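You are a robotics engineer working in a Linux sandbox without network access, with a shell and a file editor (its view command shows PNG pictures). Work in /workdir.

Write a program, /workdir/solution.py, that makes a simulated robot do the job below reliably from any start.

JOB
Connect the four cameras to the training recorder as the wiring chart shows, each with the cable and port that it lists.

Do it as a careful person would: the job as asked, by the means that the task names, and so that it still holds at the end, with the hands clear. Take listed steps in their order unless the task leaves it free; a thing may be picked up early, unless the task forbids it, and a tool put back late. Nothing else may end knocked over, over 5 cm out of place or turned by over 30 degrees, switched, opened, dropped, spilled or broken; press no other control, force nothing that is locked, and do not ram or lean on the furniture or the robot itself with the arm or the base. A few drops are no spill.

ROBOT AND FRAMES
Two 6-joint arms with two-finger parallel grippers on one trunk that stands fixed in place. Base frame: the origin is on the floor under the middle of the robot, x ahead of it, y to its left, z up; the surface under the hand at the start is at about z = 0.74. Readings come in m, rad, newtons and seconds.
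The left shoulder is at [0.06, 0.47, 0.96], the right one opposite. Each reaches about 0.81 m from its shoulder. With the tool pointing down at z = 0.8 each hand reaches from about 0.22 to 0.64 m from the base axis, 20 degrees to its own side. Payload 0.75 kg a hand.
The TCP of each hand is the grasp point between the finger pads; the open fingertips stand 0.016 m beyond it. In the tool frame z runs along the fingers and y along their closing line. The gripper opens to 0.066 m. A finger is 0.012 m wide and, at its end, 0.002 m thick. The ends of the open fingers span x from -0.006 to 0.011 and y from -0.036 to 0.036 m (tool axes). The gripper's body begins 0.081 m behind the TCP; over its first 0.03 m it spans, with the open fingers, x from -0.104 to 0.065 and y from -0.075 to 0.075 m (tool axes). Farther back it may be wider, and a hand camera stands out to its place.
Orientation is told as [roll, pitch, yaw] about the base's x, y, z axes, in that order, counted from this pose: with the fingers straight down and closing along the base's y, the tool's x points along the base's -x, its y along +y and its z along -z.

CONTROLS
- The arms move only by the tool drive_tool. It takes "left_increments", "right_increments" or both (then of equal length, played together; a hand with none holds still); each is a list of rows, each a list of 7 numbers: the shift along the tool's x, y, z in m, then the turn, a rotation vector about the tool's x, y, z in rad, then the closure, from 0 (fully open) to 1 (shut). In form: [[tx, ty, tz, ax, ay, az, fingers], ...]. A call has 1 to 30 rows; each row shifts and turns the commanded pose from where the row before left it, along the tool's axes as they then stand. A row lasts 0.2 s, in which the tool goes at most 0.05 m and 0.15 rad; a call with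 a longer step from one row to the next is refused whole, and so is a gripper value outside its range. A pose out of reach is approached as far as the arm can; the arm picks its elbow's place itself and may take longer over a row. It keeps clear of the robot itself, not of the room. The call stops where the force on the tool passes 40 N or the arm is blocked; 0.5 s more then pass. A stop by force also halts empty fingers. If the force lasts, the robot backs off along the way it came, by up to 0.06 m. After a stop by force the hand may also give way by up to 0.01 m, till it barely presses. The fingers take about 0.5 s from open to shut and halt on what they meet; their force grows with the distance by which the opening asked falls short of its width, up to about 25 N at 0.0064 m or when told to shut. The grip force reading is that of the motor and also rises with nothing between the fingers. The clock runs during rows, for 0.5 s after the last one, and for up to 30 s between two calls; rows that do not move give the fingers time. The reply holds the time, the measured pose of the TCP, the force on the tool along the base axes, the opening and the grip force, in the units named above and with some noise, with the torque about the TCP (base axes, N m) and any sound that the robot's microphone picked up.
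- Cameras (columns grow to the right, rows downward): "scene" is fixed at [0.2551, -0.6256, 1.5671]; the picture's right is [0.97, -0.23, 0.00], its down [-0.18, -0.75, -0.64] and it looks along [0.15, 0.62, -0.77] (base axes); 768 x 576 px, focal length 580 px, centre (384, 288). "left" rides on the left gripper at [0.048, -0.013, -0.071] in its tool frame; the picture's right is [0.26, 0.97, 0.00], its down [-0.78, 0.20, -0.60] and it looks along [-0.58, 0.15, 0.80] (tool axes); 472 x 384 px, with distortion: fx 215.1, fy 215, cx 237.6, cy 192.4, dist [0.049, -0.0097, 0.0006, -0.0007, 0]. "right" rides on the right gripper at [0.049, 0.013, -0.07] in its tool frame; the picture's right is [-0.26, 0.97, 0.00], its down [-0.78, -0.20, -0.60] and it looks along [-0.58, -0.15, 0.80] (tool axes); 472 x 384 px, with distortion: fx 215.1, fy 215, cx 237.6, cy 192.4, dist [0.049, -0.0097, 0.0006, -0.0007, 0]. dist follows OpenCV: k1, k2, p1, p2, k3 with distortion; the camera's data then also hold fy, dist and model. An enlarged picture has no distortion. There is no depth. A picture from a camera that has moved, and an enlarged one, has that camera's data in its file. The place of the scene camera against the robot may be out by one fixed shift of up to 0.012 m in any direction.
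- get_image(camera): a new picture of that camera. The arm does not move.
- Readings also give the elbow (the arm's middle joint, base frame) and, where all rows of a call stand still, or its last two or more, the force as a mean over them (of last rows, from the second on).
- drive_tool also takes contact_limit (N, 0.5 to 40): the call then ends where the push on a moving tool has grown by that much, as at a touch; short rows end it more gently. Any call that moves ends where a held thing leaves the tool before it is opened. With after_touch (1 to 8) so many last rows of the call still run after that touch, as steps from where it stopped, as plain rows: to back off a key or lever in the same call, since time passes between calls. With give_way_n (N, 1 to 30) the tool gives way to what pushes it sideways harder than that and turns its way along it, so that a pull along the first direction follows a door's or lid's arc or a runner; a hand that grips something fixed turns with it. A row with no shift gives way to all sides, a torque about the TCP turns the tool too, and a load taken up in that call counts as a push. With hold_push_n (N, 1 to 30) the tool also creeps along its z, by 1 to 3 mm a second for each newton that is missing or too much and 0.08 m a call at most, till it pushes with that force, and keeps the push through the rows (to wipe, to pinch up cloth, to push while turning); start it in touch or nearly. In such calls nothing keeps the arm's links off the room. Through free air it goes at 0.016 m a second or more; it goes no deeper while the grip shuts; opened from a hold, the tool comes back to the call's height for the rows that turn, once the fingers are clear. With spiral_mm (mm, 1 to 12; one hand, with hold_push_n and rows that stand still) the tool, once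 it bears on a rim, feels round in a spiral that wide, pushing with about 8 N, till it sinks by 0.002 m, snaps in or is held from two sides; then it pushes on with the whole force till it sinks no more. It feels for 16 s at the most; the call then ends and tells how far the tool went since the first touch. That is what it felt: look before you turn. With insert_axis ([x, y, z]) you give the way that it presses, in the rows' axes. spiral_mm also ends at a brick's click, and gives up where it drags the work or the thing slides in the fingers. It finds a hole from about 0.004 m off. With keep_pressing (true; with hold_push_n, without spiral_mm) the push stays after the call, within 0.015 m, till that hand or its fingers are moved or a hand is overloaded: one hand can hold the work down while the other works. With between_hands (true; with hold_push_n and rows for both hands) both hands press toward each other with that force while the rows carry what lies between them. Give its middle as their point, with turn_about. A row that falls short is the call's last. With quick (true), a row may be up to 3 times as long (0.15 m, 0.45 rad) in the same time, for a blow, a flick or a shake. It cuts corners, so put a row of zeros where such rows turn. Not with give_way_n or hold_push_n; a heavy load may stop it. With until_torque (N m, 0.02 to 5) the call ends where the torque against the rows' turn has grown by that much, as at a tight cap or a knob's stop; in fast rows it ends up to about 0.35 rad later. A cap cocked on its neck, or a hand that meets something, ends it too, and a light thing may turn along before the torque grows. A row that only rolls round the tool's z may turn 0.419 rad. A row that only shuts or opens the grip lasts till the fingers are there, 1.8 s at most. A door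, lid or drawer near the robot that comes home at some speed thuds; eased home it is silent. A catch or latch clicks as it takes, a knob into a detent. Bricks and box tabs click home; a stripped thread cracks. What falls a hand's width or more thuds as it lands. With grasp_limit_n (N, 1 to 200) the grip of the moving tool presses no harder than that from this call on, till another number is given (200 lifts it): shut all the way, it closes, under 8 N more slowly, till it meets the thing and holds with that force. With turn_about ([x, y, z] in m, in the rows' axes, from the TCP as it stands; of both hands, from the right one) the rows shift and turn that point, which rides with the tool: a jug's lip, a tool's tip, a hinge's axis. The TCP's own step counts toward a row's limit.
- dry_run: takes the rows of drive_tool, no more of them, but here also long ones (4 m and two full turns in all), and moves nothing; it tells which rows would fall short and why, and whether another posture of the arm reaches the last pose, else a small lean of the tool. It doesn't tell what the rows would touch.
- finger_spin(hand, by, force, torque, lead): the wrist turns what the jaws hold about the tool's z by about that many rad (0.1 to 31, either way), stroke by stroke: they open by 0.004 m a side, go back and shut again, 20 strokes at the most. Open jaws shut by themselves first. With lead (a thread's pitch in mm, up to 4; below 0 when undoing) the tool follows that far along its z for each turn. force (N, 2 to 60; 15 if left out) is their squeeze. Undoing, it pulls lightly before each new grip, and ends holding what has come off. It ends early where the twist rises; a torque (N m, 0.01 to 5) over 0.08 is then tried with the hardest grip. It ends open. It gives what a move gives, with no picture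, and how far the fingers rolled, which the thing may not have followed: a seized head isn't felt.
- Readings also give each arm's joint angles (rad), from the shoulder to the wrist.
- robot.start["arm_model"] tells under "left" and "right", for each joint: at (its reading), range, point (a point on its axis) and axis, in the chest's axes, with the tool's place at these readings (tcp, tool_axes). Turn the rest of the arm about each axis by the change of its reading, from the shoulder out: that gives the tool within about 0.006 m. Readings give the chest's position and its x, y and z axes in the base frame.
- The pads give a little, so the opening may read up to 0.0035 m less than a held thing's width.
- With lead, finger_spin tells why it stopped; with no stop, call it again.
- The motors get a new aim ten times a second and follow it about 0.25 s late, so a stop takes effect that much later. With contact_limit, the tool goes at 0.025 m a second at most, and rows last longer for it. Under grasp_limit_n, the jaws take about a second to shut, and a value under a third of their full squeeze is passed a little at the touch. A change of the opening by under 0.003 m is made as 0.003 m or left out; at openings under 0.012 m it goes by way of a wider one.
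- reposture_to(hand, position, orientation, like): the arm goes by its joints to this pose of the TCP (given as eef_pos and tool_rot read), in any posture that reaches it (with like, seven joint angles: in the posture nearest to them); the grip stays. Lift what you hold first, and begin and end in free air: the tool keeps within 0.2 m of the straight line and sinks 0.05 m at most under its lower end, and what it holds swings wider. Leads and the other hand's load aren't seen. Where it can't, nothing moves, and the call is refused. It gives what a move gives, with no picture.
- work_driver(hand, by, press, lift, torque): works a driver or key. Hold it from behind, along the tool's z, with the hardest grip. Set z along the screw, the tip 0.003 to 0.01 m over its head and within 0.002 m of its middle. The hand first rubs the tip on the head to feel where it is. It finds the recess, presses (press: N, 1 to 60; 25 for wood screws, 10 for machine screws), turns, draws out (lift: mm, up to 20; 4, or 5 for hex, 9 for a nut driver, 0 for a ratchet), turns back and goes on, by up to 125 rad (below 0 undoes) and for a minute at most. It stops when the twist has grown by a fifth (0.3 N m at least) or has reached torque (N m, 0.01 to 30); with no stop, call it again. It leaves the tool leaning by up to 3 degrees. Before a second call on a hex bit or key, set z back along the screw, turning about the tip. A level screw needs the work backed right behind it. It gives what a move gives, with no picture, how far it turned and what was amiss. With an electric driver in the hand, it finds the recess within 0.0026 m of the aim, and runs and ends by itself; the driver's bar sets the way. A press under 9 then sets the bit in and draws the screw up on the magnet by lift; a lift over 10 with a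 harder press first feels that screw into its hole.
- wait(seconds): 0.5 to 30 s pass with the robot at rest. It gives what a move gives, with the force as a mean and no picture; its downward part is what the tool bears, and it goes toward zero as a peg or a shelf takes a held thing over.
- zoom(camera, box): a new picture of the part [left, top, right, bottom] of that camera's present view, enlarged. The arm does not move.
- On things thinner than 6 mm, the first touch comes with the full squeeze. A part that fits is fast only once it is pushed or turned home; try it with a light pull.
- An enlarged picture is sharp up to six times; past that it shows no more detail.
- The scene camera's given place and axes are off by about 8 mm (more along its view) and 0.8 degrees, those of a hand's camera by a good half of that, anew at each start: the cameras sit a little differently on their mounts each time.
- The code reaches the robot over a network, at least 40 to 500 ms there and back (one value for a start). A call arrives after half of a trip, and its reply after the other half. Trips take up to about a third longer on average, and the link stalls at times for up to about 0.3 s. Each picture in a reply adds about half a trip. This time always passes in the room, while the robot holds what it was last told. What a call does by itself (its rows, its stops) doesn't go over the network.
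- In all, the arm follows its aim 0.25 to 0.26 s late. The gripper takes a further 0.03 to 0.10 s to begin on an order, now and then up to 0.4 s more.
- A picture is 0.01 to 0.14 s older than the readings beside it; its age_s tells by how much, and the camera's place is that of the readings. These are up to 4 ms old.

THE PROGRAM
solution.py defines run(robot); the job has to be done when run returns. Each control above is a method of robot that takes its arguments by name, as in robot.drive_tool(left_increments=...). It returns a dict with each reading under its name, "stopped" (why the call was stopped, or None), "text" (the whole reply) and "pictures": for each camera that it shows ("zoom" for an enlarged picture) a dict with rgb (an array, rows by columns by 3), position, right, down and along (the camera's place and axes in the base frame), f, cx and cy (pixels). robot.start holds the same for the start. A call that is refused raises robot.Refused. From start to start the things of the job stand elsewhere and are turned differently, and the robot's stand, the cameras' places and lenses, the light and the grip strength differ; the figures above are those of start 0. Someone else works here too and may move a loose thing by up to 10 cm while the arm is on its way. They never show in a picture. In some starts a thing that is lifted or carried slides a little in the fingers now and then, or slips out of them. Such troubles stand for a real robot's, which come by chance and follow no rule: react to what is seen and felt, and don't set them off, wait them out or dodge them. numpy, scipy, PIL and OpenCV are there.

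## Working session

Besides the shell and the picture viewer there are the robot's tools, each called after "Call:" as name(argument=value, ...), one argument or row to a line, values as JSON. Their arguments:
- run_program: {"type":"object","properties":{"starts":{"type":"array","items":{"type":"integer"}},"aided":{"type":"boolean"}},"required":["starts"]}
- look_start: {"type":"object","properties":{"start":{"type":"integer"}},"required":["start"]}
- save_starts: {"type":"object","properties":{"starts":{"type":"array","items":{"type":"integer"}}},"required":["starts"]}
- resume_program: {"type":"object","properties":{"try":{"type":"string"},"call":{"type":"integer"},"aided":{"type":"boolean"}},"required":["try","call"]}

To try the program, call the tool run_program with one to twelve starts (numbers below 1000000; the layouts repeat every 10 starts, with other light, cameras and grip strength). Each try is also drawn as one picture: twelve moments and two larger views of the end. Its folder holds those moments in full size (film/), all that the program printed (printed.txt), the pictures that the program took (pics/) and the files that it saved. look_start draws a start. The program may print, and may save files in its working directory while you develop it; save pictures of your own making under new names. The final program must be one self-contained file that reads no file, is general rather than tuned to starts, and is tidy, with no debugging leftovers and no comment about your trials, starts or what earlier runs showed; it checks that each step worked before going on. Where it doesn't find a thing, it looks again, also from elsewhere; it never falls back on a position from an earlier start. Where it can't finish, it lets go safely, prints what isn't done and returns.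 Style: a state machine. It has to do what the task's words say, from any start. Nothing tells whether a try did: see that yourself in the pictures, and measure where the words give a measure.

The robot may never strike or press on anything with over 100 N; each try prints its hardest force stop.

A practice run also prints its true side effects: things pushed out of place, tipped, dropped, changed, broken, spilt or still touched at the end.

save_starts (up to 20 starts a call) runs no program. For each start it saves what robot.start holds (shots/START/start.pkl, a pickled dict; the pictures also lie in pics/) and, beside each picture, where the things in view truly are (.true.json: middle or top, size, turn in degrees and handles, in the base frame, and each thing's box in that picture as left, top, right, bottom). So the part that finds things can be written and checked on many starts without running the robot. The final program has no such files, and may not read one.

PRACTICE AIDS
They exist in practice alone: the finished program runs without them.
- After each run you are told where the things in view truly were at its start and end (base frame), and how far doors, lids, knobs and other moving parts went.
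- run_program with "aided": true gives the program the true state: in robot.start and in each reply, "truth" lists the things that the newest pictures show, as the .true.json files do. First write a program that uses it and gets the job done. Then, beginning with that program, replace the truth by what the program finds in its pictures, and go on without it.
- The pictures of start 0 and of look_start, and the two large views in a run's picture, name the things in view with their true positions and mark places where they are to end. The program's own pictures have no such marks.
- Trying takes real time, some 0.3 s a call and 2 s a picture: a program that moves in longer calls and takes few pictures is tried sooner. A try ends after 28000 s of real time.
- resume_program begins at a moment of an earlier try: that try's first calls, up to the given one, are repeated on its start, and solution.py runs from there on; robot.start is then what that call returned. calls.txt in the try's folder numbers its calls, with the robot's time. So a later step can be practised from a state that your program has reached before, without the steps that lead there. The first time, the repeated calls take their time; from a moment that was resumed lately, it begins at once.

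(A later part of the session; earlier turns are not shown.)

```bash
cd /workdir && cat src/30_vision.py src/40_models.py
```

```text
# ---------------------------------------------------------------- pictures

def chroma(rgb):
    """Colour as a complex number whose angle is the hue."""
    red, green, blue = np.moveaxis(rgb, -1, 0)
    return (red - (green + blue) / 2) + 0.866j * (green - blue)


class View:
    """An enlarged (so undistorted) picture with its camera's pose."""

    def __init__(self, picture, white=np.ones(3)):
        axes = orthonormal(np.c_[picture['right'], picture['down'], picture['along']])
        self.camera = Pose(picture['position'], axes)
        self.f = picture['f']
        self.centre = np.array([picture['cx'], picture['cy']]) - 0.5
        self.rgb = picture['rgb'].astype(np.float32) / np.float32(white)
        self.grey = self.rgb.mean(2)
        self.size = np.array(self.grey.shape[::-1])
        self.chroma = chroma(self.rgb)
        self.saturation = np.abs(self.chroma) / (self.rgb.max(2) + 20)
        self.coloured = self.saturation > 0.2
        self.fingers = np.zeros(self.grey.shape, bool)
        self.near_finger = self.fingers

    def project(self, points):
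        local = self.camera.inverse(points)
        return local[..., :2] / np.maximum(local[..., 2:], 1e-3) * self.f + self.centre

    def ray(self, pixels):
        flat = (np.asarray(pixels, float) - self.centre) / self.f
        return np.concatenate([flat, np.ones(flat.shape[:-1] + (1,))], -1) @ self.camera.R.T

    def hit(self, pixels, point, normal):
        """Where the pixels' rays meet a plane."""
        rays = self.ray(pixels)
        return self.camera.t + rays * ((point - self.camera.t) @ normal / (rays @ normal))[..., None]

    def scale(self, point):
        """Pixels to a metre at that point."""
        return self.f / max(self.camera.inverse(point)[2], 0.01)

    def inside(self, pixels, margin=3):
        return ((pixels >= margin) & (pixels <= self.size - 1 - margin)).all(-1)

    def mask(self, *solids):
        """The outline of convex solids, each given by its corners."""
        image = np.zeros(self.grey.shape, np.uint8)
        for corners in solids:
            pixels = np.clip(self.project(corners), -4000, 4000)
            cv2.fillConvexPoly(image, cv2.convexHull(np.int32(np.round(pixels))), 1)
        return image > 0

    def read(self, image, pixels, outside=0.0):
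        pixels = np.float32(pixels)
        return map_coordinates(np.asarray(image, np.float32), [pixels[..., 1], pixels[..., 0]], order=1, cval=outside)


def grow(mask, pixels):
    size = 2 * max(1, int(round(pixels))) + 1
    return cv2.dilate(np.uint8(mask), cv2.getStructuringElement(cv2.MORPH_ELLIPSE, (size, size))) > 0


class Edges:
    """Model points where an image should rise along the given picture directions.
    A double edge rises twice, at twin pixels before and after the point."""

    def __init__(self, points, normals, image, least, twin=0.0, either_way=False):
        self.points, self.normals, self.image, self.least = points, normals, image, least
        self.twin, self.either_way = np.broadcast_to(twin, len(points)), either_way

    def search(self, view, pose, reach):
        """The pixels where the edges really are, and which of them were found."""
        pixels, normals = view.project(pose(self.points)), self.normals
        steps = np.arange(-reach - 3, reach + 3.01, 0.5)
        along = normals[:, None, ::-1] * [-1, 1]

        def slope(shift):
            line = pixels[:, None] + normals[:, None] * (steps + shift[:, None])[..., None]
            line = np.clip(line, 1, view.size - 2)
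            profile = np.mean([view.read(self.image, line + k * along) for k in (-1, 0, 1)], 0)
            rise = 2 * gaussian_filter1d(profile, 1.8, axis=1, order=1)
            return np.abs(rise) if self.either_way else np.maximum(rise, 0)

        rise = slope(self.twin)
        if self.twin.any():
            rise = (np.sqrt(rise) + np.sqrt(slope(-self.twin))) ** 2 / 4
        peak = (rise >= np.roll(rise, 1, 1)) & (rise >= np.roll(rise, -1, 1)) & (np.abs(steps) <= reach)
        score = np.where(peak, np.sqrt(rise) * np.exp(-0.4 * (steps / reach) ** 2), 0)
        rows, best = np.arange(len(pixels)), np.clip(score.argmax(1), 1, len(steps) - 2)
        before, top, after = (rise[rows, best + k] for k in (-1, 0, 1))
        offset = steps[best] + 0.25 * np.clip((after - before) / np.maximum(2 * top - before - after, 1e-6), -1, 1)
        return pixels + normals * offset[:, None], peak[rows, best] & (top > self.least)


def straight_edges(view, pose, lines, hidden, spacing=4.0):
    """Points and picture normals along lines given as (start, end, outward direction)."""
    points, tangents, outward = [], [], []
    for start, end, out in lines:
        length = np.linalg.norm(np.diff(view.project(pose([start, end])), axis=0))
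        for share in np.linspace(0.12, 0.88, int(np.clip(length / spacing, 3, 30))):
            points.append(start + (end - start) * share)
            tangents.append(unit(end - start))
            outward.append(out)
    points = np.array(points)
    pixels = view.project(pose(points))
    normals = unit(view.project(pose(points + np.array(tangents) * MM)) - pixels)[:, ::-1] * [-1, 1]
    across = ((view.project(pose(points + np.array(outward) * MM)) - pixels) * normals).sum(1)
    seen = view.inside(pixels) & (view.read(hidden, pixels, 1) < 0.5)
    return points[seen], (normals * np.sign(across)[:, None])[seen], np.abs(across)[seen] / MM


class Fit:
    """A model's pose as fitted to a picture: how many edge points agree, and what share."""

    def __init__(self, pose, count=0, share=0.0):
        self.pose, self.count, self.share = pose, count, share


def fit_edges(view, model, pose, spread, reaches, prior=None):
    """Move the pose until the edges that model(view, pose) gives lie on the picture's.
    spread holds how far (m, rad; own axes) the truth is likely to be from the prior."""
    prior, stiffness, fit = prior or pose, np.diag(1 / np.square(spread)), Fit(pose)
    for reach in reaches:
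        groups = [edges for edges in model(view, pose) if len(edges.points)]
        if not groups:
            return Fit(pose)
        targets, found = map(np.concatenate, zip(*(g.search(view, pose, reach) for g in groups)))
        points = np.concatenate([g.points for g in groups])[found]
        normals, targets = np.concatenate([g.normals for g in groups])[found], targets[found]
        if len(points) < 6:
            return Fit(pose)
        for width in (reach / 1.5, reach / 2.5, reach / 3, reach / 3):
            seen = view.camera.inverse @ pose
            local = seen(points)
            miss = ((targets - local[:, :2] / local[:, 2:] * view.f - view.centre) * normals).sum(1)
            pull = np.c_[normals, -(normals * local[:, :2]).sum(1) / local[:, 2]] * view.f / local[:, 2:] @ seen.R
            J = np.c_[pull, np.cross(points, pull)]
            weights = 1 / (1 + (miss / width) ** 2) ** 2 / max(1.0, width) ** 2
            pose = pose.nudged(np.linalg.solve(J.T * weights @ J + stiffness,
                                               J.T * weights @ miss + stiffness @ pose.step_to(prior)))
        count = int((np.abs(miss) < 1.2).sum())
        fit = Fit(pose, count, count / len(found))
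    return fit


# ---------------------------------------------------------------- the fingers as seen

TIP_FRONT, TIP_BACK, TIP_Z = -2 * MM, 8 * MM, 16 * MM


def finger_corners(side, width, length):
    """A finger's wedge (tool frame): inner front, inner back, outer back and outer
    front corner at its end, then the same that far up."""
    end = np.array([[TIP_FRONT, 0, TIP_Z], [TIP_BACK, 0, TIP_Z],
                    [TIP_BACK, 1.8 * MM, TIP_Z], [TIP_FRONT, 1.8 * MM, TIP_Z]])
    flare = np.array([[-0.331, 0.091, -1], [0.209, 0.091, -1], [0.209, 0.431, -1], [-0.331, 0.431, -1]])
    return (np.vstack([end, end + flare * length]) + Y * width / 2) * [1, side, 1]


def finger_model(width):
    def model(view, tool):
        lines = []
        for side in (1, -1):
            c = finger_corners(side, width, 22 * MM)
            lines += [(c[0], c[4], -X - side * Y), (c[0], c[1], Z - side * Y), (c[2], c[6], X + side * Y)]
        points, normals, _ = straight_edges(view, tool, lines, np.zeros_like(view.fingers))
        return [Edges(points, normals, 80 * np.log(view.grey + 10), 5)]
    return model


# ---------------------------------------------------------------- plugs

# A plug's frame lies where its boot meets its clear nose: x to the nose, z to the latch.
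BOOT_LENGTH, BOOT_WIDTH, BOOT_HEIGHT = 23.3 * MM, 13.85 * MM, 11 * MM
NOSE_LENGTH, CONE_LENGTH = 13.5 * MM, 10 * MM
BOOT_MIDDLE, NOSE_TIP = -X * BOOT_LENGTH / 2, X * NOSE_LENGTH
LYING_Z = TABLE_Z + BOOT_HEIGHT / 2


def plug_solids():
    """Corner points of the boot, the cone behind it, the nose and a stub of cable."""
    signs = np.array([[a, b, c] for a in (1, -1) for b in (1, -1) for c in (1, -1)])
    arc = np.linspace(0, np.pi / 2, 5)
    octant = np.array([[np.cos(e) * np.cos(a), np.cos(e) * np.sin(a), np.sin(e)] for e in arc for a in arc])
    corner = np.array([BOOT_LENGTH, BOOT_WIDTH, BOOT_HEIGHT]) / 2 + (octant - 1) * 2 * MM
    boot = (corner[None] * signs[:, None]).reshape(-1, 3) - X * BOOT_LENGTH / 2
    nose = np.vstack([np.c_[np.full(4, x), signs[:4, 1:] * (np.array([5.87, 4.03]) - cut) * MM]
                      for x, cut in ((0, 0), (NOSE_LENGTH - 0.9 * MM, 0), (NOSE_LENGTH, 0.9))])
    circle = np.linspace(0, 2 * np.pi, 24, endpoint=False)

    def round_part(*rings):
        return np.vstack([np.c_[np.full(24, x), r * np.cos(circle), r * np.sin(circle)] for x, r in rings])

    end = -BOOT_LENGTH - CONE_LENGTH
    return (boot, round_part((-BOOT_LENGTH, 4.78 * MM), (end, 3.4 * MM)), nose,
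            round_part((end, 2.7 * MM), (end - 6 * MM, 2.7 * MM)))


BOOT, CONE, NOSE, STUB = plug_solids()
FEELER = lattice(np.arange(-24, 0, 2), [-1.5, 0, 1.5], [0]) * MM


def pitched(angle):
    """A plug's turn about the middle of its boot, nose down."""
    return Pose(BOOT_MIDDLE, turn(Y * angle)) @ Pose(-BOOT_MIDDLE)


def silhouette(view, pose, solid, spacing=3.5):
    """Points around a convex solid's outline, with their outward picture normals."""
    pixels = view.project(pose(solid))
    first = cv2.convexHull(np.float32(pixels), clockwise=False, returnPoints=False)[:, 0]
    second = np.roll(first, -1)
    sides = pixels[second] - pixels[first]
    lengths = np.linalg.norm(sides, axis=1) + 1e-9
    starts = np.r_[0, np.cumsum(lengths)]
    marks = np.arange(0, starts[-1], max(spacing, starts[-1] / 200))
    k = np.searchsorted(starts, marks, 'right') - 1
    share = ((marks - starts[k]) / lengths[k])[:, None]
    return solid[first[k]] * (1 - share) + solid[second[k]] * share, unit(sides[k])[:, ::-1] * [1, -1]


def plug_model(cable, hidden, with_nose=True):
    def model(view, pose):
        tint = -np.real(view.chroma * np.exp(-1j * cable.hue))
        boot, cone, nose, stub = (view.mask(pose(solid)) for solid in (BOOT, CONE, NOSE, STUB))
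        from_behind = pose.inverse(view.camera.t)[0] < 0
        parts = [(BOOT, cone if from_behind else cone | nose, tint, 4), (CONE, boot | stub, tint, 4)]
        if with_nose:
            parts.append((NOSE, boot | view.fingers, view.grey, 2.5))
        groups = []
        for solid, others, image, least in parts:
            points, normals = silhouette(view, pose, solid)
            pixels = view.project(pose(points))
            seen = view.inside(pixels) & (view.read(grow(others | hidden, 2), pixels, 1) < 0.5)
            groups.append(Edges(points[seen], normals[seen], image, least, either_way=solid is NOSE))
        return groups
    return model


def plug_evidence(view, cable, hidden):
    """1 where the cable's colour shows, -1 where it does not, less where something may hide it."""
    evidence = np.where(cable.pixels(view), 1.0, np.where(view.coloured, -0.3, -1.0))
    return np.float32(np.where(hidden, 0, evidence))


def match_plug(view, evidence, pose, shift):
    """Slide the plug's outline over the evidence by up to shift (m): the best score
    (1 is perfect) and the pose there."""
    scale = view.scale(pose.t)
    shrink = min(1.0, 1500 / scale)
    solids = [view.project(pose(solid)) * shrink for solid in (BOOT, CONE, STUB, NOSE)]
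    rim, slide = max(2, int(3 * MM * scale * shrink)), int(shift * scale * shrink) + 1
    corner = np.floor(np.vstack(solids).min(0)) - rim
    size = np.int32(np.vstack(solids).max(0) - corner) + rim + 2
    if size.max() > 400:
        return -1.0, pose
    masks = []
    for pixels in solids:
        masks.append(np.zeros(size[::-1], np.uint8))
        cv2.fillConvexPoly(masks[-1], cv2.convexHull(np.int32((pixels - corner) * 16)), 1, shift=4)
    boot, cone, stub, nose = (mask > 0 for mask in masks)
    body = boot | cone | stub
    if pose.inverse(view.camera.t)[0] > 0:
        body &= ~nose
    around = (grow(boot | cone, rim) | nose) & ~body & ~grow(stub, 1)
    template = np.float32(body / max(body.sum(), 1) - around / max(around.sum(), 1)) / 2
    warp = np.c_[np.eye(2) * shrink, slide - corner]
    window = cv2.warpAffine(evidence, warp, tuple(map(int, size + 2 * slide)))
    _, score, _, best = cv2.minMaxLoc(cv2.matchTemplate(window, template, cv2.TM_CCORR))
    return score, pose.shifted(view.camera.R[:, :2] @ (np.array(best) - slide) / (shrink * scale))


def best_heading(view, evidence, middle, headings, shift):
    """The score and pose of the lying plug that best matches around a boot's middle."""
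    score, pose = max((match_plug(view, evidence, level(middle, heading) @ Pose(X * BOOT_LENGTH / 2), shift)
                       for heading in headings), key=lambda match: match[0])
    return score, Pose(view.hit(view.project(pose.t), middle, Z), pose.R)


def trace_cable(view, evidence, plug, length):
    """Poses on the cable behind a lying plug, a centimetre apart and facing the way to the plug."""
    poses = [plug @ Pose(-X * (BOOT_LENGTH + CONE_LENGTH))]
    while len(poses) <= length:
        ways = [(poses[-1] @ level([0, 0, 0], bend), bend) for bend in np.arange(-32, 33, 4) * DEG]
        score, way = max(((view.read(evidence, view.project(way(FEELER)), -1).mean() - 0.2 * abs(bend), way)
                          for way, bend in ways), key=lambda match: match[0])
        if score < -0.1:
            break
        poses.append(way @ Pose(-X * 0.01))
    return poses


def find_cable(view, cable, spot, reach):
    """The pose of a stretch of cable within reach to either side of a spot, or None."""
    evidence, stretch = plug_evidence(view, cable, view.fingers), (FEELER + X * 0.013) * [1, 1.5, 1]
    ways = [(spot @ level(Y * aside, bend), 10 * abs(aside) + 0.2 * abs(bend))
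            for aside in np.arange(-reach, reach, 0.7 * MM) for bend in np.arange(-24, 25, 6) * DEG]
    score, way = max(((view.read(evidence, view.project(way(stretch)), -1).mean() - doubt, way)
                      for way, doubt in ways), key=lambda match: match[0])
    return way if score > 0.3 else None


def find_plugs(view, cable):
    """The lying plugs of a cable, as (score, pose)."""
    evidence = plug_evidence(view, cable, view.fingers)
    coloured = cv2.morphologyEx(np.uint8(evidence > 0), cv2.MORPH_CLOSE, np.ones((3, 3)))
    thickness = cv2.distanceTransform(coloured, cv2.DIST_L2, 5)
    peaks = np.argwhere((thickness > 2.5) & (thickness >= cv2.dilate(thickness, np.ones((7, 7)))))
    tried, plugs = [], []
    for row, column in sorted(peaks, key=lambda peak: -thickness[tuple(peak)]):
        middle = view.hit([column, row], Z * LYING_Z, Z)
        if not 4.2 * MM < thickness[row, column] / view.scale(middle) < 13 * MM or len(tried) > 9:
            continue
        if all(np.linalg.norm(middle - other) > 13 * MM for other in tried):
            tried.append(middle)
            _, rough = best_heading(view, evidence, middle, np.arange(0, 360, 20) * DEG, 7 * MM)
            for heading in (rough.heading, rough.heading + np.pi):
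                score, pose = best_heading(view, evidence, rough(BOOT_MIDDLE), heading + np.arange(-12, 13, 4) * DEG, 5 * MM)
                plugs.append((score - 0.04 * (5 - len(trace_cable(view, evidence, pose, 4))), pose))
    plugs.sort(key=lambda plug: -plug[0])
    return [(score, pose) for k, (score, pose) in enumerate(plugs) if score > 0.5
            and all(np.linalg.norm(pose(BOOT_MIDDLE) - other(BOOT_MIDDLE)) > 12 * MM for _, other in plugs[:k])]


# ---------------------------------------------------------------- sockets

# A socket's frame lies in the middle of its mouth: x into it, z up.
HOLE, RIM, FRAME = np.array([12.9, 9.05]) * MM, 0.84 * MM, np.array([19.7, 18.15]) * MM
SOCKET_Z = TABLE_Z + 32 * MM


def rectangle(size, way=1):
    """The sides of a rectangle around a socket, as lines that face outward (way 1) or inward."""
    w, h = size / 2
    corners = np.array([[0, w, h], [0, -w, h], [0, -w, -h], [0, w, -h]])
    return [(corners[i], corners[(i + 1) % 4], way * out) for i, out in enumerate((Z, -Y, -Z, Y))]


def socket_model(framed, hidden):
    def model(view, pose):
        points, normals, scale = straight_edges(view, pose, rectangle(HOLE + RIM), hidden)
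        groups = [Edges(points, normals, view.grey, 2, twin=scale * RIM / 2)]
        if framed:
            points, normals, _ = straight_edges(view, pose, rectangle(FRAME, -1), hidden)
            groups.append(Edges(points, normals, view.grey, 4))
        return groups
    return model


def face_picture(view, pose, ys, zs, image=None, outside=0.0):
    """The face around a socket seen squarely; rows run down through zs, columns through ys."""
    y, z = np.meshgrid(ys, zs)
    pixels = view.project(pose(np.stack([0 * y, y, z], -1)))
    return view.read(view.grey if image is None else image, pixels, outside)


def masked_match(image, seen, template):
    """Normalised correlation over the seen pixels alone, and the share of the template that they cover."""
    def total(a, b):
        return cv2.matchTemplate(np.float32(a), np.float32(b), cv2.TM_CCORR).astype(float)

    image, ones = (image - image[seen].mean()) * seen if seen.any() else image * 0, np.ones_like(template)
    count = np.maximum(total(seen, ones), 1)
    a, b = total(image, ones), total(seen, template)
    spread = (total(image ** 2, ones) - a ** 2 / count + 4 * count) * (total(seen, template ** 2) - b ** 2 / count)
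    match = (total(image, template) - a * b / count) / np.sqrt(np.maximum(spread, 1e-3))
    return match, count / template.size


def match_sockets(view, pose, framed, hidden, reach, pitch=0.3 * MM):
    """Slide a socket's pattern over the face by up to reach (sideways, up and down):
    the places where it matches as (score, pose), the best first."""
    half = int(12 * MM / pitch)
    ys, zs = (np.arange(half + int(r / pitch), -half - int(r / pitch) - 1, -1) * pitch for r in reach)
    y, z = np.abs(np.meshgrid(*[np.arange(-half, half + 1) * pitch] * 2))

    def within(size):
        return (y < size[0] / 2) & (z < size[1] / 2)

    template = (within(FRAME) | (not framed)) - 0.5 * within(HOLE + 2 * RIM) - 0.5 * within(HOLE)
    match, cover = masked_match(face_picture(view, pose, ys, zs),
                                face_picture(view, pose, ys, zs, hidden, 1) < 0.01, template)
    score = np.float32(match * np.minimum(cover / 0.4, 1))
    peaks = np.argwhere((score > 0.55) & (score >= cv2.dilate(score, np.ones((half, half)))))
    places = [(score[r, c], pose @ Pose([0, ys[c + half], zs[r + half]])) for r, c in peaks]
    return sorted(places, key=lambda place: -place[0])


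# ---------------------------------------------------------------- writing

def lettering(ink, rows, columns):
    """The letters whose middles lie within those rows and columns of an ink picture, cut out and
    brought to a standard size; None if there are none or some may be hidden (not a number)."""
    unknown, zone = np.isnan(ink), np.s_[rows[0]:rows[1], columns[0]:columns[1]]
    if unknown[zone].mean() > 0.5:
        return None
    ground, peak = np.nanpercentile(ink[zone], [40, 98])
    if peak - ground < 25:
        return None
    ink = np.clip(np.nan_to_num((ink - ground) / (peak - ground)), 0, 1)
    _, labels, boxes, middles = cv2.connectedComponentsWithStats(np.uint8(ink > 0.5))
    height = rows[1] - rows[0]
    chosen = [k for k in range(1, len(boxes)) if boxes[k, 3] > 0.4 * height
              and rows[0] < middles[k, 1] < rows[1] and columns[0] < middles[k, 0] < columns[1]]
    if not chosen:
        return None
    letters = np.isin(labels, chosen)
    x, y, w, h = cv2.boundingRect(np.uint8(letters))
    surroundings = np.pad(unknown, ((1, 1), (h // 3, h // 3)))[y:y + h + 2, x:x + w + 2 * (h // 3)]
    if h > 1.5 * height or surroundings.any() or min(x, y, ink.shape[1] - x - w, ink.shape[0] - y - h) == 0:
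        return None
    cut = cv2.resize((ink * grow(letters, 1))[y:y + h, x:x + w], (64, 24), interpolation=cv2.INTER_AREA)
    cut = cv2.GaussianBlur(cut, (0, 0), 1.2).ravel()
    return unit(cut - cut.mean())


def socket_mark(view, pose, framed):
    """The number under a recorder's port, or the name over a camera's."""
    ys, zs = np.arange(120, -120, -1) * 0.4 * MM, (np.arange(40, -40, -1) * 0.4 + (-20 if framed else 25)) * MM
    face = face_picture(view, pose, ys, zs, np.where(view.fingers, np.nan, view.grey), np.nan)
    if framed:
        return lettering(face[14:], (6, 46), (95, 145))
    return lettering(255 - face, (15, 65), (15, 225))


def chart_rows(view):
    """The chart's rows as (camera's name, cable's hue, port's number), found by their coloured
    bars, and the angles by which those seem to slant."""
    wall, marks = Pose(view.camera.t + X * 0.4), np.arange(420, -420, -1) * MM
    channels = [face_picture(view, wall, marks, marks, np.where(view.fingers, np.nan, view.rgb[..., k]), np.nan)
                for k in range(3)]
    rgb = np.dstack(channels)
    colour = np.nan_to_num(np.ptp(rgb / np.nanmedian(rgb / rgb.mean(2, keepdims=True), (0, 1)), axis=2))
    strong = np.uint8(colour > 0.25 * (np.nan_to_num(rgb.max(2)) + 20))
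    rows, slants = [], []
    for outline in cv2.findContours(cv2.morphologyEx(strong, cv2.MORPH_CLOSE, np.ones((1, 21))),
                                    cv2.RETR_LIST, cv2.CHAIN_APPROX_SIMPLE)[0]:
        middle, (length, height), angle = cv2.minAreaRect(outline)
        if length < height:
            length, height, angle = height, length, angle - 90
        if length < 80 or not 3.5 < length / height < 10 or cv2.contourArea(outline) < 0.65 * length * height:
            continue
        slants.append(wrap(2 * angle * DEG) / 2)
        axes = turn(Z * slants[-1])[:2, :2] * [length / 160, height / 28]
        strip = cv2.warpAffine(rgb, np.c_[axes, middle - axes @ [220, 32]], (440, 64),
                               flags=cv2.INTER_LINEAR | cv2.WARP_INVERSE_MAP, borderValue=(np.nan,) * 3)
        paper = np.nanpercentile(strip[:, 305:330], 75, axis=(0, 1))
        ink = 255 - 255 * strip.max(2) / paper.max()
        name, number = lettering(ink[:, :138], (16, 48), (25, 135)), lettering(ink[:, 302:], (14, 50), (10, 90))
        if name is not None and number is not None:
            rows.append((name, np.angle(np.nanmean(chroma(strip[20:44, 145:295] / paper))), number))
    return rows, slants
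```

```bash
cd /workdir && cat src/50_hand.py; ls dev; cat dev/build.sh; cat dev/lib.py | head -60
```

```text
# ---------------------------------------------------------------- hands and what they see

def zoom_box(picture, local, factor):
    """The box that enlarges a camera's view around a point given in its own axes."""
    size = np.array(picture['rgb'].shape[1::-1])
    middle = local[:2] / max(local[2], 0.01) * picture['f'] + [picture['cx'], picture['cy']]
    corner = np.clip(middle - size / factor / 2, 0, size - size / factor)
    return [float(value) for value in (*corner, *(corner + size / factor))]


class Hand(Arm):
    """An arm with the camera that rides on its gripper."""

    def __init__(self, robot, side, readings):
        super().__init__(robot, side, readings)
        self.lens = robot.start['pictures'][side]
        self.mount = self.pose.inverse @ View(self.lens).camera
        self.offset, self.tilt, self.white = np.zeros(3), np.zeros(3), np.ones(3)
        self.obstacles = [STAND]

    @property
    def eye(self):
        """Where the camera really is on the tool."""
        return Pose(R=turn(self.tilt)) @ self.mount @ Pose(self.offset)

    def can(self, pose, gap=4 * MM, spare=0.0):
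        """Whether the tool reaches the pose and stays clear of everything there."""
        return self.chain.posture(pose, spare) is not None and clearance(self.obstacles, pose(GRIPPER)) > gap

    def route(self, q, goal, height):
        """Poses that rise to that height or more, swing over and come down on the goal; None if there are none."""
        start = self.chain.forward(q)[0]
        lowest = max(height, min(start.t[2], goal.t[2]))
        floor = min(lowest, max(height, TABLE_Z + 0.1)) - 0.012
        for z in lowest + np.arange(0, 0.3, 0.025):
            up, over = (pose.shifted(Z * max(0, z - pose.t[2])) for pose in (start, goal))
            rise = start.line_to(up, 0.02, 0.1) if up.t[2] > start.t[2] else []
            fall = over.line_to(goal, 0.02, 0.1) if over.t[2] > goal.t[2] else []
            first, last = self.chain.track(q, rise), self.chain.posture(over, -5 * MM)
            if first is None or last is None or rise and not self.can(up, -1, -5 * MM):
                continue
            way = self.chain.swing(first[-1], last)
            gap = min(0.02, *(clearance(self.obstacles, pose(GRIPPER)) - 2 * MM for pose in (up, over)))
            if all(pose.t[2] > floor and clearance(self.obstacles, pose(GRIPPER)) > gap for pose in way):
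                return rise + way + fall
        return None

    def go(self, goal, height=0.0):
        """Travel to the goal, by way of an easy pose if need be; True if the tool got there."""
        if not self.can(goal, 0, -5 * MM):
            dbg('no route: bad goal', fmt(goal))  #D
            return False
        way = self.route(self.joints, goal, height)
        for y, z in ((0.2, 0.86), (0.3, 0.92), (0.15, 1.0)):
            if way is None:
                via = tool_pose([0.35, y * self.sign, z])
                legs = self.route(self.joints, via, height), self.route(self.chain.posture(via), goal, height)
                way = legs[0] + legs[1] if all(legs) else None
        if way is None: dbg('no route', fmt(self.pose), fmt(goal))  #D
        return way is not None and self.move(way) and self.pose.distance(goal)[0] < 0.02

    def look(self, point, factor):
        """An enlarged picture around a point, with the fingers marked in it."""
        box = zoom_box(self.lens, (self.pose @ self.eye).inverse(point), factor)
        view = View(self.robot.zoom(camera=self.side, box=box)['pictures']['zoom'], self.white)
        view.angles = self.angles_for(view.camera @ self.mount.inverse)
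        view.tool = self.chain.forward(view.angles + self.bias)[0]
        view.camera = view.tool @ self.eye
        near, far = (view.mask(view.tool(finger_corners(side, self.width - 0.8 * MM, 55 * MM)))
                     for side in (-self.sign, self.sign))
        view.near_finger, view.fingers = grow(near, 2), grow(near | far, 2)
        return view

    def vantage(self, point, distance, slope, heading=0.0, lean=0.0):
        """The tool's pose from which the camera sees a point just clear of the fingertips, along
        a line that rises by slope from straight down and leans toward the arm's own side."""
        tool = tool_pose(np.zeros(3), heading, slope - 13 * DEG)
        tool = tool.shifted(-tool_pose(point, heading, slope).R[:, 2] * distance - tool(self.mount.t))
        return Pose(point, turn(-X * self.sign * lean)) @ tool

    def close_vantages(self, point, wish=0):
        """Poses from which to look closely at a socket there, first those that face the wished way (degrees)."""
        ways = lattice([0.15, 0.18, 0.21], [48, 40, 32, 56], [0, 15, -15, 30, -30])
        for distance, slope, heading in sorted(ways, key=lambda way: np.abs(way - [0.15, 48, wish]) @ [30, 0.08, 0.08]):
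            pose = self.vantage(point, distance, slope * DEG, heading * DEG)
            if self.can(pose, 0.012) and self.chain.posture(pose)[4] > 0.25:
                yield pose

    def calibrate(self):
        """Over the bare bench: find where the camera sits against the fingertips, and its tint."""
        view = self.look(self.pose(Z * TIP_Z), 1.6)
        fits = []
        for guess in np.vstack([np.zeros(3), np.eye(3), -np.eye(3)]) * 5 * MM:
            fits.append(fit_edges(view, finger_model(self.width), view.tool @ Pose(guess),
                                  [6 * MM] * 3 + [1e-4] * 3, (20, 14, 9, 5, 3, 2), view.tool))
        best = max(fits, key=lambda fit: fit.count)
        if best.share < 0.55:
            return False
        self.offset = self.offset + view.camera.R.T @ (view.tool.t - best.pose.t)
        bench = view.rgb[~view.fingers & (view.grey > 80) & (view.rgb.max(2) < 245) & (view.saturation < 0.3)]
        if len(bench) > 1000:
            self.white = self.white * np.median(bench / bench.mean(1, keepdims=True), 0)
        return True


# ---------------------------------------------------------------- the things of the job

COLOUR_NAMES = {'red': 0, 'orange': 25, 'yellow': 55, 'green': 135, 'blue': 215, 'purple': 265, 'pink': 320}


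class Socket:
    """A socket that the chart names."""

    def __init__(self, name, mark, framed, cable):
        self.name, self.mark, self.framed, self.cable = name, mark, framed, cable
        self.pose, self.measured = None, False
        self.filled, self.setbacks = False, {'left': 0, 'right': 0}

    @property
    def boxes(self):
        """The device around the socket."""
        pose = level(np.r_[self.pose.t[:2], SOCKET_Z], self.pose.heading)
        if self.framed:
            return [(pose, [0, -0.076, -1], [0.2, 0.076, 0.025])]
        return [(pose, [0, -0.049, -1], [0.12, 0.049, 0.039]), (pose, [0.002, -0.04, 0], [0.12, 0.04, 0.09]),
                (pose, [-0.008, -0.036, 0.06], [0.14, 0.036, 0.118])]


class Cable:
    """A row of the chart: a cable, known by its hue, and its two sockets."""

    def __init__(self, row, hues):
        camera, self.hue, port = row
        gaps = wrap(np.array(hues) - self.hue) / 2
        self.hues = (gaps[gaps < -1e-6].max(initial=-35 * DEG), gaps[gaps > 1e-6].min(initial=35 * DEG))
        self.name = min(COLOUR_NAMES, key=lambda name: abs(wrap(COLOUR_NAMES[name] * DEG - self.hue)))
        self.sockets = [Socket(f"the {self.name} cable's camera", camera, False, self),
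                        Socket(f"the {self.name} cable's recorder port", port, True, self)]
        self.begun, self.relays, self.tried = False, 0, []

    @property
    def open_sockets(self):
        return [socket for socket in self.sockets if socket.measured and not socket.filled]

    def pixels(self, view):
        offset = np.angle(view.chroma * np.exp(-1j * self.hue))
        return view.coloured & (offset > self.hues[0]) & (offset < self.hues[1])


def identify_sockets(view, sockets, faces, reach):
    """Those of the sockets that show near the given faces, each known by its mark: {socket: pose}."""
    found = {}
    for framed in {socket.framed for socket in sockets}:
        places = [place for face in faces for place in match_sockets(view, face, framed, view.fingers, reach, 0.6 * MM)]
        tried = []
        for score, pose in sorted(places, key=lambda place: -place[0]):
            pixel, scale = view.project(pose.t), view.scale(pose.t)
            if any(np.linalg.norm(pixel - other) < 8 * MM * scale for other in tried):
                continue
            tried.append(pixel)
            fit = fit_edges(view, socket_model(framed, view.fingers), pose, [0.04] * 3 + [0.06] * 3, (5, 4, 3, 3, 2, 2))
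            if fit.share < 0.6:
                continue
            kin = [socket for socket in sockets if socket.framed == framed]
            mark = socket_mark(view, fit.pose, framed)
            if mark is not None:
                kin.sort(key=lambda socket: -(socket.mark @ mark))
                if kin[0].mark @ mark > max(0.6, kin[1].mark @ mark + 0.15):
                    found.setdefault(kin[0], fit.pose)
            elif score > 0.85 and not framed:
                for socket in kin:
                    if socket.pose and np.linalg.norm(socket.pose.t - fit.pose.t) < 0.045:
                        found.setdefault(socket, fit.pose)
    return found


class Sight:
    """A socket's pose as a hand's camera saw it, and how far off (m, rad) that is likely to be."""

    def __init__(self, hand, view, socket, pose, shift, angle):
        self.hand, self.angles, self.socket, self.seen = hand, view.angles, socket, view.camera.inverse @ pose
        self.doubt = np.repeat([shift, angle], 3)

    @property
    def pose(self):
        return self.hand.chain.forward(self.angles + self.hand.bias)[0] @ self.hand.eye @ self.seen


def reconcile(hands, sights):
    """Find the joints' bias, the cameras' tilt and the sockets' poses that explain the sights best,
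    given that all sockets are level, at one height, and face much the same way."""
    sockets = list(dict.fromkeys(sight.socket for sight in sights))
    count, first = len(sockets), 9 * len(hands)
    values = np.concatenate([np.r_[hand.bias, hand.tilt] for hand in hands]
                            + [np.r_[socket.pose.t[:2], socket.pose.heading] for socket in sockets])
    prior = block_diag(np.diag(np.tile([1 / 2.5] * 6 + [1 / 0.5] * 3, len(hands))),
                       np.kron(np.eye(count) - 1 / count, [0, 0, 1 / 0.7])) / DEG
    for tolerance in (1000, 20, 6, 3, 2, 2):
        slopes, misses = [prior], [prior @ values]
        for sight in sights:
            h, s = 9 * hands.index(sight.hand), first + 3 * sockets.index(sight.socket)
            tool, J = sight.hand.chain.forward(sight.angles + sight.hand.bias)
            seen, slope = tool @ sight.hand.eye @ sight.seen, np.zeros((6, len(values)))
            slope[:, h:h + 6], slope[3:, h + 6:h + 9], slope[[0, 1, 5], [s, s + 1, s + 2]] = J, tool.R, -1
            slope[:3, h:h + 9] += np.cross(slope[3:, h:h + 9].T, seen.t - tool.t).T
            miss = np.r_[seen.t - [*values[s:s + 2], SOCKET_Z], turn_vector(seen.R @ turn(-Z * values[s + 2]))]
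            weight = 1 / np.hypot(sight.doubt, miss / tolerance)
            slopes.append(slope * weight[:, None])
            misses.append(miss * weight)
        values = values - np.linalg.lstsq(np.vstack(slopes), np.concatenate(misses), rcond=None)[0]
        for hand, errors in zip(hands, values[:first].reshape(-1, 9)):
            hand.bias, hand.tilt = errors[:6], errors[6:]
    for socket, (x, y, heading) in zip(sockets, values[first:].reshape(-1, 3)):
        socket.pose = level([x, y, SOCKET_Z], heading)
    dbg('reconciled', len(sights), 'rms', round(float(np.sqrt(np.mean(np.square(misses[1:])))), 2), 'last', np.round(miss / np.repeat([MM, DEG], 3), 1), np.round(np.r_[sight.hand.bias, sight.hand.tilt] / DEG, 1))  #D


a1.py
a10.py
a11.py
a12.py
a13.py
a14.py
a15.py
a16.py
a17.py
a18.py
a19.py
a2.py
a20.py
a21.py
a22.py
a23.py
a3.py
a4.py
a5.py
a6.py
a7.py
a8.py
a9.py
ba.py
ba2.py
brief.py
build.sh
cap.py
e1.py
e10.py
e11.py
e12.py
e13.py
e14.py
e15.py
e16.py
e17.py
e18.py
e19.py
e2.py
e20.py
e3.py
e4.py
e5.py
e6.py
e7.py
e7head.py
e8.py
e9.py
ed.py
ev.sh
explib.py
jd.py
jl.py
k1.py
kin.py
lib.py
logwrap.py
mont.py
plot.py
solution_030.py
src_ctx2
src_ctx3
src_ctx4
src_ctx5
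t1.py
t2.py
vis0.py
xcommon.py
xe.py
#!/bin/bash
# usage: build.sh [extra-files...]   (RESUME="('022_start0',120)" in the environment to resume)
cd /workdir; cat src/[1-6]*.py dev/xcommon.py "$@" dev/logwrap.py > solution.py
[ -n "$RESUME" ] && echo "RESUME=$RESUME" >> solution.py
python3 -m py_compile solution.py
import pickle,glob,sys,os,json
import numpy as np,cv2
np.set_printoptions(precision=1,suppress=True,linewidth=220)
src=''.join(open(f).read() for f in sorted(glob.glob('/workdir/src/*.py')))
exec(compile(src,'src','exec'),globals())
exec(open('/workdir/dev/xcommon.py').read(),globals())
sys.path.insert(0,'/workdir/dev')
from mont import mont
def load(run):
    d=glob.glob(f'/workdir/runs/{run}*')[0]
    return pickle.load(open(d+"/log.pkl","rb"))[:2]
def pic(reply,cam='zoom'):
    p=dict(reply['pictures'][cam])
    if isinstance(p['rgb'],bytes): p['rgb']=cv2.imdecode(np.frombuffer(p['rgb'],np.uint8),1)
    return p
def views(run):
    """(index, side, View with fingers/tool) for each zoom of a run; calibrations are redone."""
    start,log=load(run); rd=dict(start)
    class Rb:
        def zoom(s,camera,box): return {'pictures':{'zoom':pic(s.e[3])}}
    rb=Rb(); rb.start=start; H={s:Hand(rb,s,rd) for s in('left','right')}; done=set(); out=[]
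    for i,e in enumerate(log):
        if e[1]: continue
        if e[0]=='zoom' and e[2]['camera']!='scene':
            rb.e=e; h=H[e[2]['camera']]
            if h.side not in done:
                if h.calibrate(): done.add(h.side)
            out.append((i+1,h.side,(lambda h=h,e=e,r=dict(rd),o=h.offset,w=h.white:_look(rb,h,e,r,o,w))))
        elif e[0]!='dry_run': rd.update(e[3])
    return out,H
def _look(rb,h,e,r,o,w):
    rb.e=e; h.readings=r; h.offset,h.white=o,w
    return h.look(np.array([.4,0,.75]),2)
dbg=say=shot=checkpoint=lambda *a,**k:None
import io as _io
class _U(pickle.Unpickler):
    def persistent_load(s,n): return globals()[n]
def snap(run,idx=None):
    d=glob.glob(f'/workdir/runs/{run}*')[0]
    start,log,snaps=pickle.load(open(d+'/log.pkl','rb'))
    k=sorted(snaps)[0] if idx is None else idx
    return _U(_io.BytesIO(snaps[k][1])).load()
```

```bash
cd /workdir && python3 dev/brief.py 031_start103 | cut -c1-150 | head -80
```

```text
== 031_start103
64 Op L (25,15,0) r [.443 .117] -64 g l >(29.-6.-9.)
86 Op R (25,30,0) d [.425 .026] -36 g l e HOME
123 Oc L (25,0,0) r [.334 .021] -84
132 Oc R (25,0,0) d [.327 .076] 96
135 Oc L (25,0,0) r [.334 .023] -84
144 Oc R (25,0,0) d [.327 .076] 96
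147 tug Oc L 3 (8,0,0) [.335 .023] -108. w.0031 >(29.-10.-9.)
167 Oc R (25,0,0) d [.275 -.242] -96 g l e HOME
200 Gp R (25,0,0) r [.402 -.024] 72
202 tug Gp R 1 (8,0,0) [.403 -.026] 72. w.0036 >(39.6.6.)
221 Gc L (25,-30,0) d [.377 .048] 72 g l e HOME
255 Gp L (17,0,0) d [.314 .049] 72 g l e not home [1.7 -5.3 2.5] e HOME
308 Rp L (40,0,0) d [.242 -.004] -100 g l e !stop HOME
346 Rc L (25,0,0) d [.247 -.049] -124 g l e HOME
392 Pp L (25,15,0) d [.193 -.063] -176 g l !stop give up >(29.10.105.) !stop
414 Pp L (25,0,0) d [.183 -.061] -168 g l !stop give up >(29.12.105.) !stop
448 Pc R (25,0,0) d [.191 -.046] -172
450 tug Pc R 1 (25,0,0) [.169 -.049] -172. w.0037 >(31.-26.-105.)
472 Pc L (25,-15,-17) r [.276 -.137] -20
475 Pc R (8,0,0) r [.274 -.137] -12 g
485 Pc R (8,0,0) r [.273 -.134] -16 g l >(35.-16.-3.)
508 Pc R (17,0,0) r [.286 -.118] 32 g l >(35.-16.15.)
530 Pc R (25,0,0) d [.331 -.162] 40 g l >(39.-16.3.)
552 Pc R (25,15,0) d [.365 -.171] 40 g l >(41.-28..)
573 Pc R (25,0,0) d [.405 -.244] 16 g l
591 Pc R (25,0,0) d [.401 -.248] 12 g l
610 Pc R (25,0,0) d [.405 -.234] 24 g l
628 Pc R (25,0,0) d [.404 -.239] 16 g l
647 Pc R (25,0,0) d [.401 -.24 ] 16 g l >(41.-30..)
670 Pc R (25,0,0) d [.396 -.25 ] 20 g l
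688 tug Pc R 1 (8,0,0) [.391 -.233] 24. w.0031 >(35.-32..)
707 Pc R (25,30,0) d [.338 -.24 ] 44 g l
724 Pc R (25,15,0) d [.346 -.242] 44 g l
743 Pc R (25,15,0) d [.347 -.241] 48
745 Pc R (25,-30,0) d [.327 -.161] -120
754 Pc R (25,15,0) d [.347 -.24 ] 48 g l >(37.-28..)
776 Pc R (25,-15,0) d [.347 -.234] 36
778 Pc R (25,30,0) d [.355 -.229] 36
780 Pc R (25,-30,0) d [.328 -.156] -124
788 Pc R (25,-15,0) d [.347 -.234] 36
790 Pc R (25,30,0) d [.355 -.229] 36 g !stop l
807 Pc R (25,15,0) d [.354 -.233] 40 g l
825 Pc R (25,15,0) d [.345 -.227] 48 g l
844 Pc R (25,15,0) d [.348 -.226] 48 g l
863 tug Pc R 1 (8,0,0) [.36 -.231] 44. w.0032 >(39.-28.45.)
```

```bash
cd /workdir && python3 dev/brief.py 031_start104 | cut -c1-150 | head -90; cat dev/brief.py; cat dev/xcommon.py; cat dev/logwrap.py
```

```text
== 031_start104
60 Op L (25,30,0) d [.435 .136] -108 g l >(35.4.-12.)
83 Op L (32,0,0) d [.369 .057] -104 g l e HOME
118 Oc L (25,0,0) r [.39 .136] -88 g l >(35.-10.-75.)
142 Oc R (25,0,0) d [.353 -.101] -80 g l
161 Oc R (25,0,0) d [.356 -.093] -76 g l >(35.-10.-75.)
184 Oc R (25,0,0) d [.349 -.095] -76 g l >(35.-10.-75.)
207 Oc R (25,0,0) d [.35 -.098] -72 g l >(35.-10.-75.)
229 tug Oc L 1 (8,0,0) [.349 -.096] -72. w.0034 >(35.-8.-6.)
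248 Oc R (25,0,0) d [.351 -.09 ] -68 g l >(35.-10.-75.)
271 tug Oc L 3 (8,0,0) [.351 -.096] -68. w.0038 >(35.-8.-6.)
290 Oc R (25,0,0) d [.352 -.088] -64 g l >(35.-10.-75.)
311 Oc R (25,0,0) d [.35 -.096] -72 g l >(35.-10.-75.)
335 tug Oc L 5 (8,0,0) [.35 -.097] -68. w.0034 >(35.-8.-6.)
354 Gp R (25,-15,-9) r [.461 -.06 ] 68 g l >(37.12.9.)
377 Gp L (25,-30,0) d [.421 .004] 56 g l >(35.8.9.)
400 Gp L (17,0,0) d [.35 .085] 88 g l e not home [1.3 -2.8 -.2] e not home [1.8 -.9 1.5] e HOME
468 Gc L (25,0,0) d [.32 .17] 100 g l e HOME
503 Oc R (25,0,0) d [.38 -.008] -36 g l >(45.-8.-3.) !stop !stop
536 Oc R (25,0,0) d [.453 -.054] -40 g l >(37.-14.-75.)
559 Oc R (25,0,0) d [.365 -.137] -76 g l >(37.-16.-75.)
582 Oc R (25,0,0) d [.366 -.157] -76 g l >(37.-16.-75.)
603 Oc R (25,0,0) d [.367 -.156] -72 g l >(37.-16.-75.)
625 Oc R (25,0,0) d [.367 -.158] -72 g l >(37.-16.-75.)
646 Oc R (25,0,0) d [.366 -.16 ] -72 g l >(37.-16.-75.)
669 Oc R (25,0,0) d [.366 -.161] -72 g l >(37.-16.-75.)
692 Oc R (25,0,0) d [.368 -.16 ] -72 g l !stop >(37.-16.-75.)
715 Oc R (25,0,0) d [.399 -.144] -60 g l >(37.-16.-75.)
737 Oc R (25,0,0) d [.369 -.158] -72 g l >(37.-16.-75.)
761 Pp L (8,0,0) d [.373 .064] 100 g l e !stop !stop !stop !stop not home [1.3 .1 1.2] e !stop !stop !stop !stop not home [14.3 1.4 -2.7] e !stop !sto
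880 Pp L (25,0,0) d [.365 .156] 96 g l e HOME
import sys,glob,re
for d in sorted(glob.glob(f'/workdir/runs/{sys.argv[1]}*')):
    lo=int(sys.argv[2]) if len(sys.argv)>2 else 0; hi=int(sys.argv[3]) if len(sys.argv)>3 else 1e9
    print('==',d.split('/')[-1]); cur=''; 
    for l in open(d+'/dbg.txt'):
        if not l.startswith('['): continue
        n=int(l[1:l.index(']')]); t=l[l.index(']')+1:].strip()
        if not lo<=n<=hi: continue
        t=re.sub(r"the (\w)\w+ cable's (?:recorder )?(\w)\w+",lambda m:m.group(1).upper()+m.group(2),t); t=re.sub(r'\s+',' ',t).replace('[ ','[').replace(', ',',').replace('0.','.').replace('left','L').replace('right','R').replace('direct','d').replace('relay0','r')
        if t.startswith('## pick') or t.startswith('## tug'):
            t=re.sub(r'\[[^\]]*\] ypr \[(\S+) [^\]]*\]',r'\1',t); t=re.sub(r' \S+$','',t)
            if cur: print(cur)
            cur=f'{n} '+t[3:].replace('pick ','')
        elif t.startswith('## lay'): cur+=' >'+re.sub(r'## lay down\s*(back)?\s*\[(\S+) (\S+) \S+\s*\] ypr \[(\S+) .*',r'\1(\2\3\4)',t)
        elif t.startswith('## home'): cur+=' HOME'
        elif t.startswith('## let go'): pass
        elif t.startswith('##'): cur+=' '+t[3:]
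        elif t.startswith('[stopped'): cur+=' !stop'
        elif 'out of reach' in t: cur+=' !short'
        elif t.startswith('no route'): cur+=' !route'
        elif t.startswith('-- grasp'): cur+=' g'
        elif t.startswith('-- lift'): cur+=' l'
        elif t.startswith('-- enter'): cur+=' e'
        elif t.startswith('-- inspect'): cur+=' INSPECT'
        elif t.startswith('tug width'): cur+=' w'+t.split()[2]
    print(re.sub(r'( !route)+',' !route',cur))


def overlay(view,name,plugs=(),socket=None,S=1.5):
    im=cv2.resize(np.uint8(np.clip(view.rgb,0,255)),None,fx=S,fy=S,interpolation=cv2.INTER_CUBIC)
    px=lambda P:np.int32(((view.project(P)+0.5)*S-0.5)*16)
    for plug in plugs:
        for s in(BOOT,CONE,NOSE): cv2.polylines(im,[cv2.convexHull(px(plug(s)))],True,(0,0,255),1,cv2.LINE_AA,4)
    if socket is not None:
        for sz in(HOLE,HOLE+2*RIM): cv2.polylines(im,[px(socket(np.array([l[0] for l in rectangle(sz)])))],True,(255,0,0),1,cv2.LINE_AA,4)
    cv2.imwrite(name+'.jpg',im[::-1,::-1,::-1])
def fmt(p): return f'{np.round(p.t*1e3,1)} ypr {np.round(Rotation.from_matrix(p.R).as_euler("ZYX",degrees=True),1)}'


# ---- development wrapper
import pickle as _pk, time as _tm, io as _io, glob as _gl, copy as _cp, os as _os
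np.set_printoptions(precision=3,suppress=True,linewidth=250,legacy='1.25')
class _Log:
    def __init__(s,r): s.r=r; s.start=r.start; s.Refused=r.Refused; s.log=[]; s.base=0; s.snaps={}
    def __getattr__(s,n):
        if n.startswith('__'): raise AttributeError(n)
        f=getattr(s.r,n)
        def g(**k):
            try: o=f(**k)
            except s.Refused as e:
                dbg('REFUSED',n,e); raise
            q={a:b for a,b in o.items() if a not in('pictures','text')}
            q['pictures']={c:{**p,'rgb':cv2.imencode('.png',p['rgb'])[1].tobytes()} for c,p in o.get('pictures',{}).items()}
            s.log.append((n,'',k,q))
            if o.get('stopped'): dbg('   [stopped]',o['stopped'][:150])
            for l in o.get('text','').split('\n'):
                if any(w in l for w in('sound','heard','click','thud','microphone','short','reach')): dbg('   [text]',l[:200])
            return o
        return g
_LOG=None
def _n(): return _LOG.base+len(_LOG.log) if _LOG else 0
def dbg(*a):
    with open('dbg.txt','a') as f: print(f'[{_n()}]',*a,file=f)
def say(*a): dbg('##',*a)
def shot(view,name,*plugs,socket=None):
    _os.makedirs('v',exist_ok=True); overlay(view,f'v/{_n():04d}_{name}',plugs,socket)
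def checkpoint(job,state):
    dbg('--',state.__name__,'t',round(job.hand.readings['time_s']),'cpu',round(_tm.process_time()))
    if state.__name__ in('survey','inspect'):
        keep=job.views,job.pick; job.views,job.pick=[],None
        for h in job.hands: h.robot=None
        rd=job.hand.readings; rd.pop('pictures',None)
        _LOG.snaps[_n()]=(state.__name__,_flat(job))
        for h in job.hands: h.robot=_LOG
        job.views,job.pick=keep
class _P(_pk.Pickler):
    def persistent_id(s,o): return o.__name__ if isinstance(o,type) and o.__name__ in globals() and globals()[o.__name__] is o and o.__module__==Job.__module__ else None
    def reducer_override(s,o):
        if type(o).__module__==Job.__module__ and not isinstance(o,type): return (object.__new__,(type(o),),o.__dict__)
        return NotImplemented
class _U(_pk.Unpickler):
    def persistent_load(s,n): return globals()[n]
def _flat(o):
    b=_io.BytesIO(); _P(b).dump(o); return b.getvalue()
_run=run
def run(robot):
    global _LOG
    _LOG=r=_Log(robot)
    try:
        if 'RESUME' in globals():
            start,log,snaps=_pk.load(open(_gl.glob(f'/workdir/runs/{RESUME[0]}*')[0]+'/log.pkl','rb'))
            r.start=start; r.base=RESUME[1]; name,flat=snaps[RESUME[1]]
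            job=Job(r); old=_U(_io.BytesIO(flat)).load(); job.__dict__.update(old.__dict__)
            for h in job.hands: h.robot=r
            state=getattr(job,name)
            if 'resumed' in globals(): state=resumed(job) or None
            while state:
                checkpoint(job,state); state=state()
        else: _run(r)
    finally: _pk.dump((r.start,r.log,r.snaps),open('log.pkl','wb'))
```

```bash
cd /workdir && grep -v "cpu" runs/031_start104/dbg.txt | awk -F'[][]' '$2>=142 && $2<=210' | cut -c1-170 | head -50; ls runs/031_start104/v | awk -F_ '$1>=142 && $1<=210' | tr '\n' ' '
```

```text
[142] ## pick the orange cable's camera right (25, 0, 0) direct [ 0.353 -0.101] -80 -63.6
[144] grasp the orange cable's camera (25, 0, 0) True [355.6 -98.5 745.5] ypr [-76.   0.   0.]
[146] lying 0.63 7 74 0.53 [354.9 -95.2 753. ] ypr [-76.4  -3.    9.9]
[146] opening 0.025849999999999998 0 0.0
[148] lying 0.7 7 83 0.53 [355.1 -95.5 752. ] ypr [-76.5   0.1   9.2]
[152] down [-1.3 -2.3  2.5  4.  -4.3 -2.9]
[153] width 0.0
[153] ## let go
[159] survey right -0.11 [('purple', 0.91, 0.241, -0.072, 96), ('purple', 0.9, 0.284, -0.078, 96), ('orange', 0.93, 0.356, -0.093, -76), ('green', 0.88, 0.411, -0.044, 72
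[161] survey right 0.11 [('orange', 0.69, 0.355, -0.093, -84), ('red', 0.96, 0.293, 0.048, -104), ('red', 0.94, 0.247, 0.065, -108)]
[161] ## pick the orange cable's camera right (25, 0, 0) direct [ 0.356 -0.093] -76 -59.8
[163] grasp the orange cable's camera (25, 0, 0) True [360.4 -98.7 745.5] ypr [-76.   0.   0.]
[165] lying 0.62 7 72 0.52 [359.2 -93.6 753.5] ypr [-75.9  -0.5   5.9]
[165] opening 0.025849999999999998 0 0.0
[167] lying 0.72 7 89 0.54 [359.3 -95.4 751.2] ypr [-75.9  -0.9  12. ]
[171] down [ 0.4  1.3 -2.3 -4.2  6.3  0.2]
[172] width 0.0162
[174] held 67 0.35 [-0.7  1.1  0.9] ypr [ 1.4 -3.2  7.5] w 0.0158
[174] held 77 0.39 [-0.3  0.4 -1.5] ypr [ 0.2  0.5 13.6] w 0.0158
[174] ## lay down  [ 350.  -100.   745.5] ypr [-75.   0.   0.]
[176] ## let go
[182] survey right -0.11 [('purple', 0.91, 0.241, -0.074, 96), ('purple', 0.9, 0.284, -0.079, 96), ('orange', 0.93, 0.345, -0.095, -76), ('green', 0.88, 0.409, -0.044, 76
[184] survey right 0.11 [('orange', 0.92, 0.349, -0.095, -76), ('red', 0.93, 0.247, 0.065, -108), ('red', 0.9, 0.292, 0.049, -104)]
[184] ## pick the orange cable's camera right (25, 0, 0) direct [ 0.349 -0.095] -76 -55.0
[186] grasp the orange cable's camera (25, 0, 0) True [ 349.8 -100.5  745.5] ypr [-76.   0.   0.]
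[188] lying 0.63 7 72 0.53 [348.9 -95.3 752.9] ypr [-75.4   1.1   7.5]
[188] opening 0.025849999999999998 0 0.0
[190] lying 0.72 7 87 0.54 [348.8 -96.7 751.5] ypr [-75.3  -0.5  10.6]
[194] down [ 0.2  0.3 -0.2 -3.1 -0.9 -1. ]
[195] width 0.016
[197] held 56 0.3 [0.2 1.3 0.9] ypr [ 1.1 -1.8  5.2] w 0.016
[197] held 62 0.32 [1.1 1.  0.1] ypr [ 1.2 -3.8  8.9] w 0.016
[197] ## lay down  [ 350.  -100.   745.5] ypr [-75.   0.   0.]
[199] ## let go
[205] survey right -0.11 [('purple', 0.91, 0.241, -0.072, 96), ('purple', 0.88, 0.284, -0.078, 96), ('orange', 0.93, 0.346, -0.098, -76), ('green', 0.87, 0.459, -0.055, 6
[207] survey right 0.11 [('orange', 0.86, 0.35, -0.098, -72), ('red', 0.94, 0.247, 0.064, -108), ('red', 0.89, 0.292, 0.048, -104)]
[207] ## pick the orange cable's camera right (25, 0, 0) direct [ 0.35  -0.098] -72 -51.2
[209] grasp the orange cable's camera (25, 0, 0) True [ 350.7 -104.   745.5] ypr [-76.   0.   0.]
0144_hover.jpg 0146_lying.jpg 0148_lying.jpg 0159_survey.jpg 0161_survey.jpg 0163_hover.jpg 0165_lying.jpg 0167_lying.jpg 0174_held.jpg 0182_survey.jpg 0184_survey.jpg 0186_hover.jpg 0188_lying.jpg 0190_lying.jpg 0197_held.jpg 0205_survey.jpg 0207_survey.jpg 0209_hover.jpg 
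```

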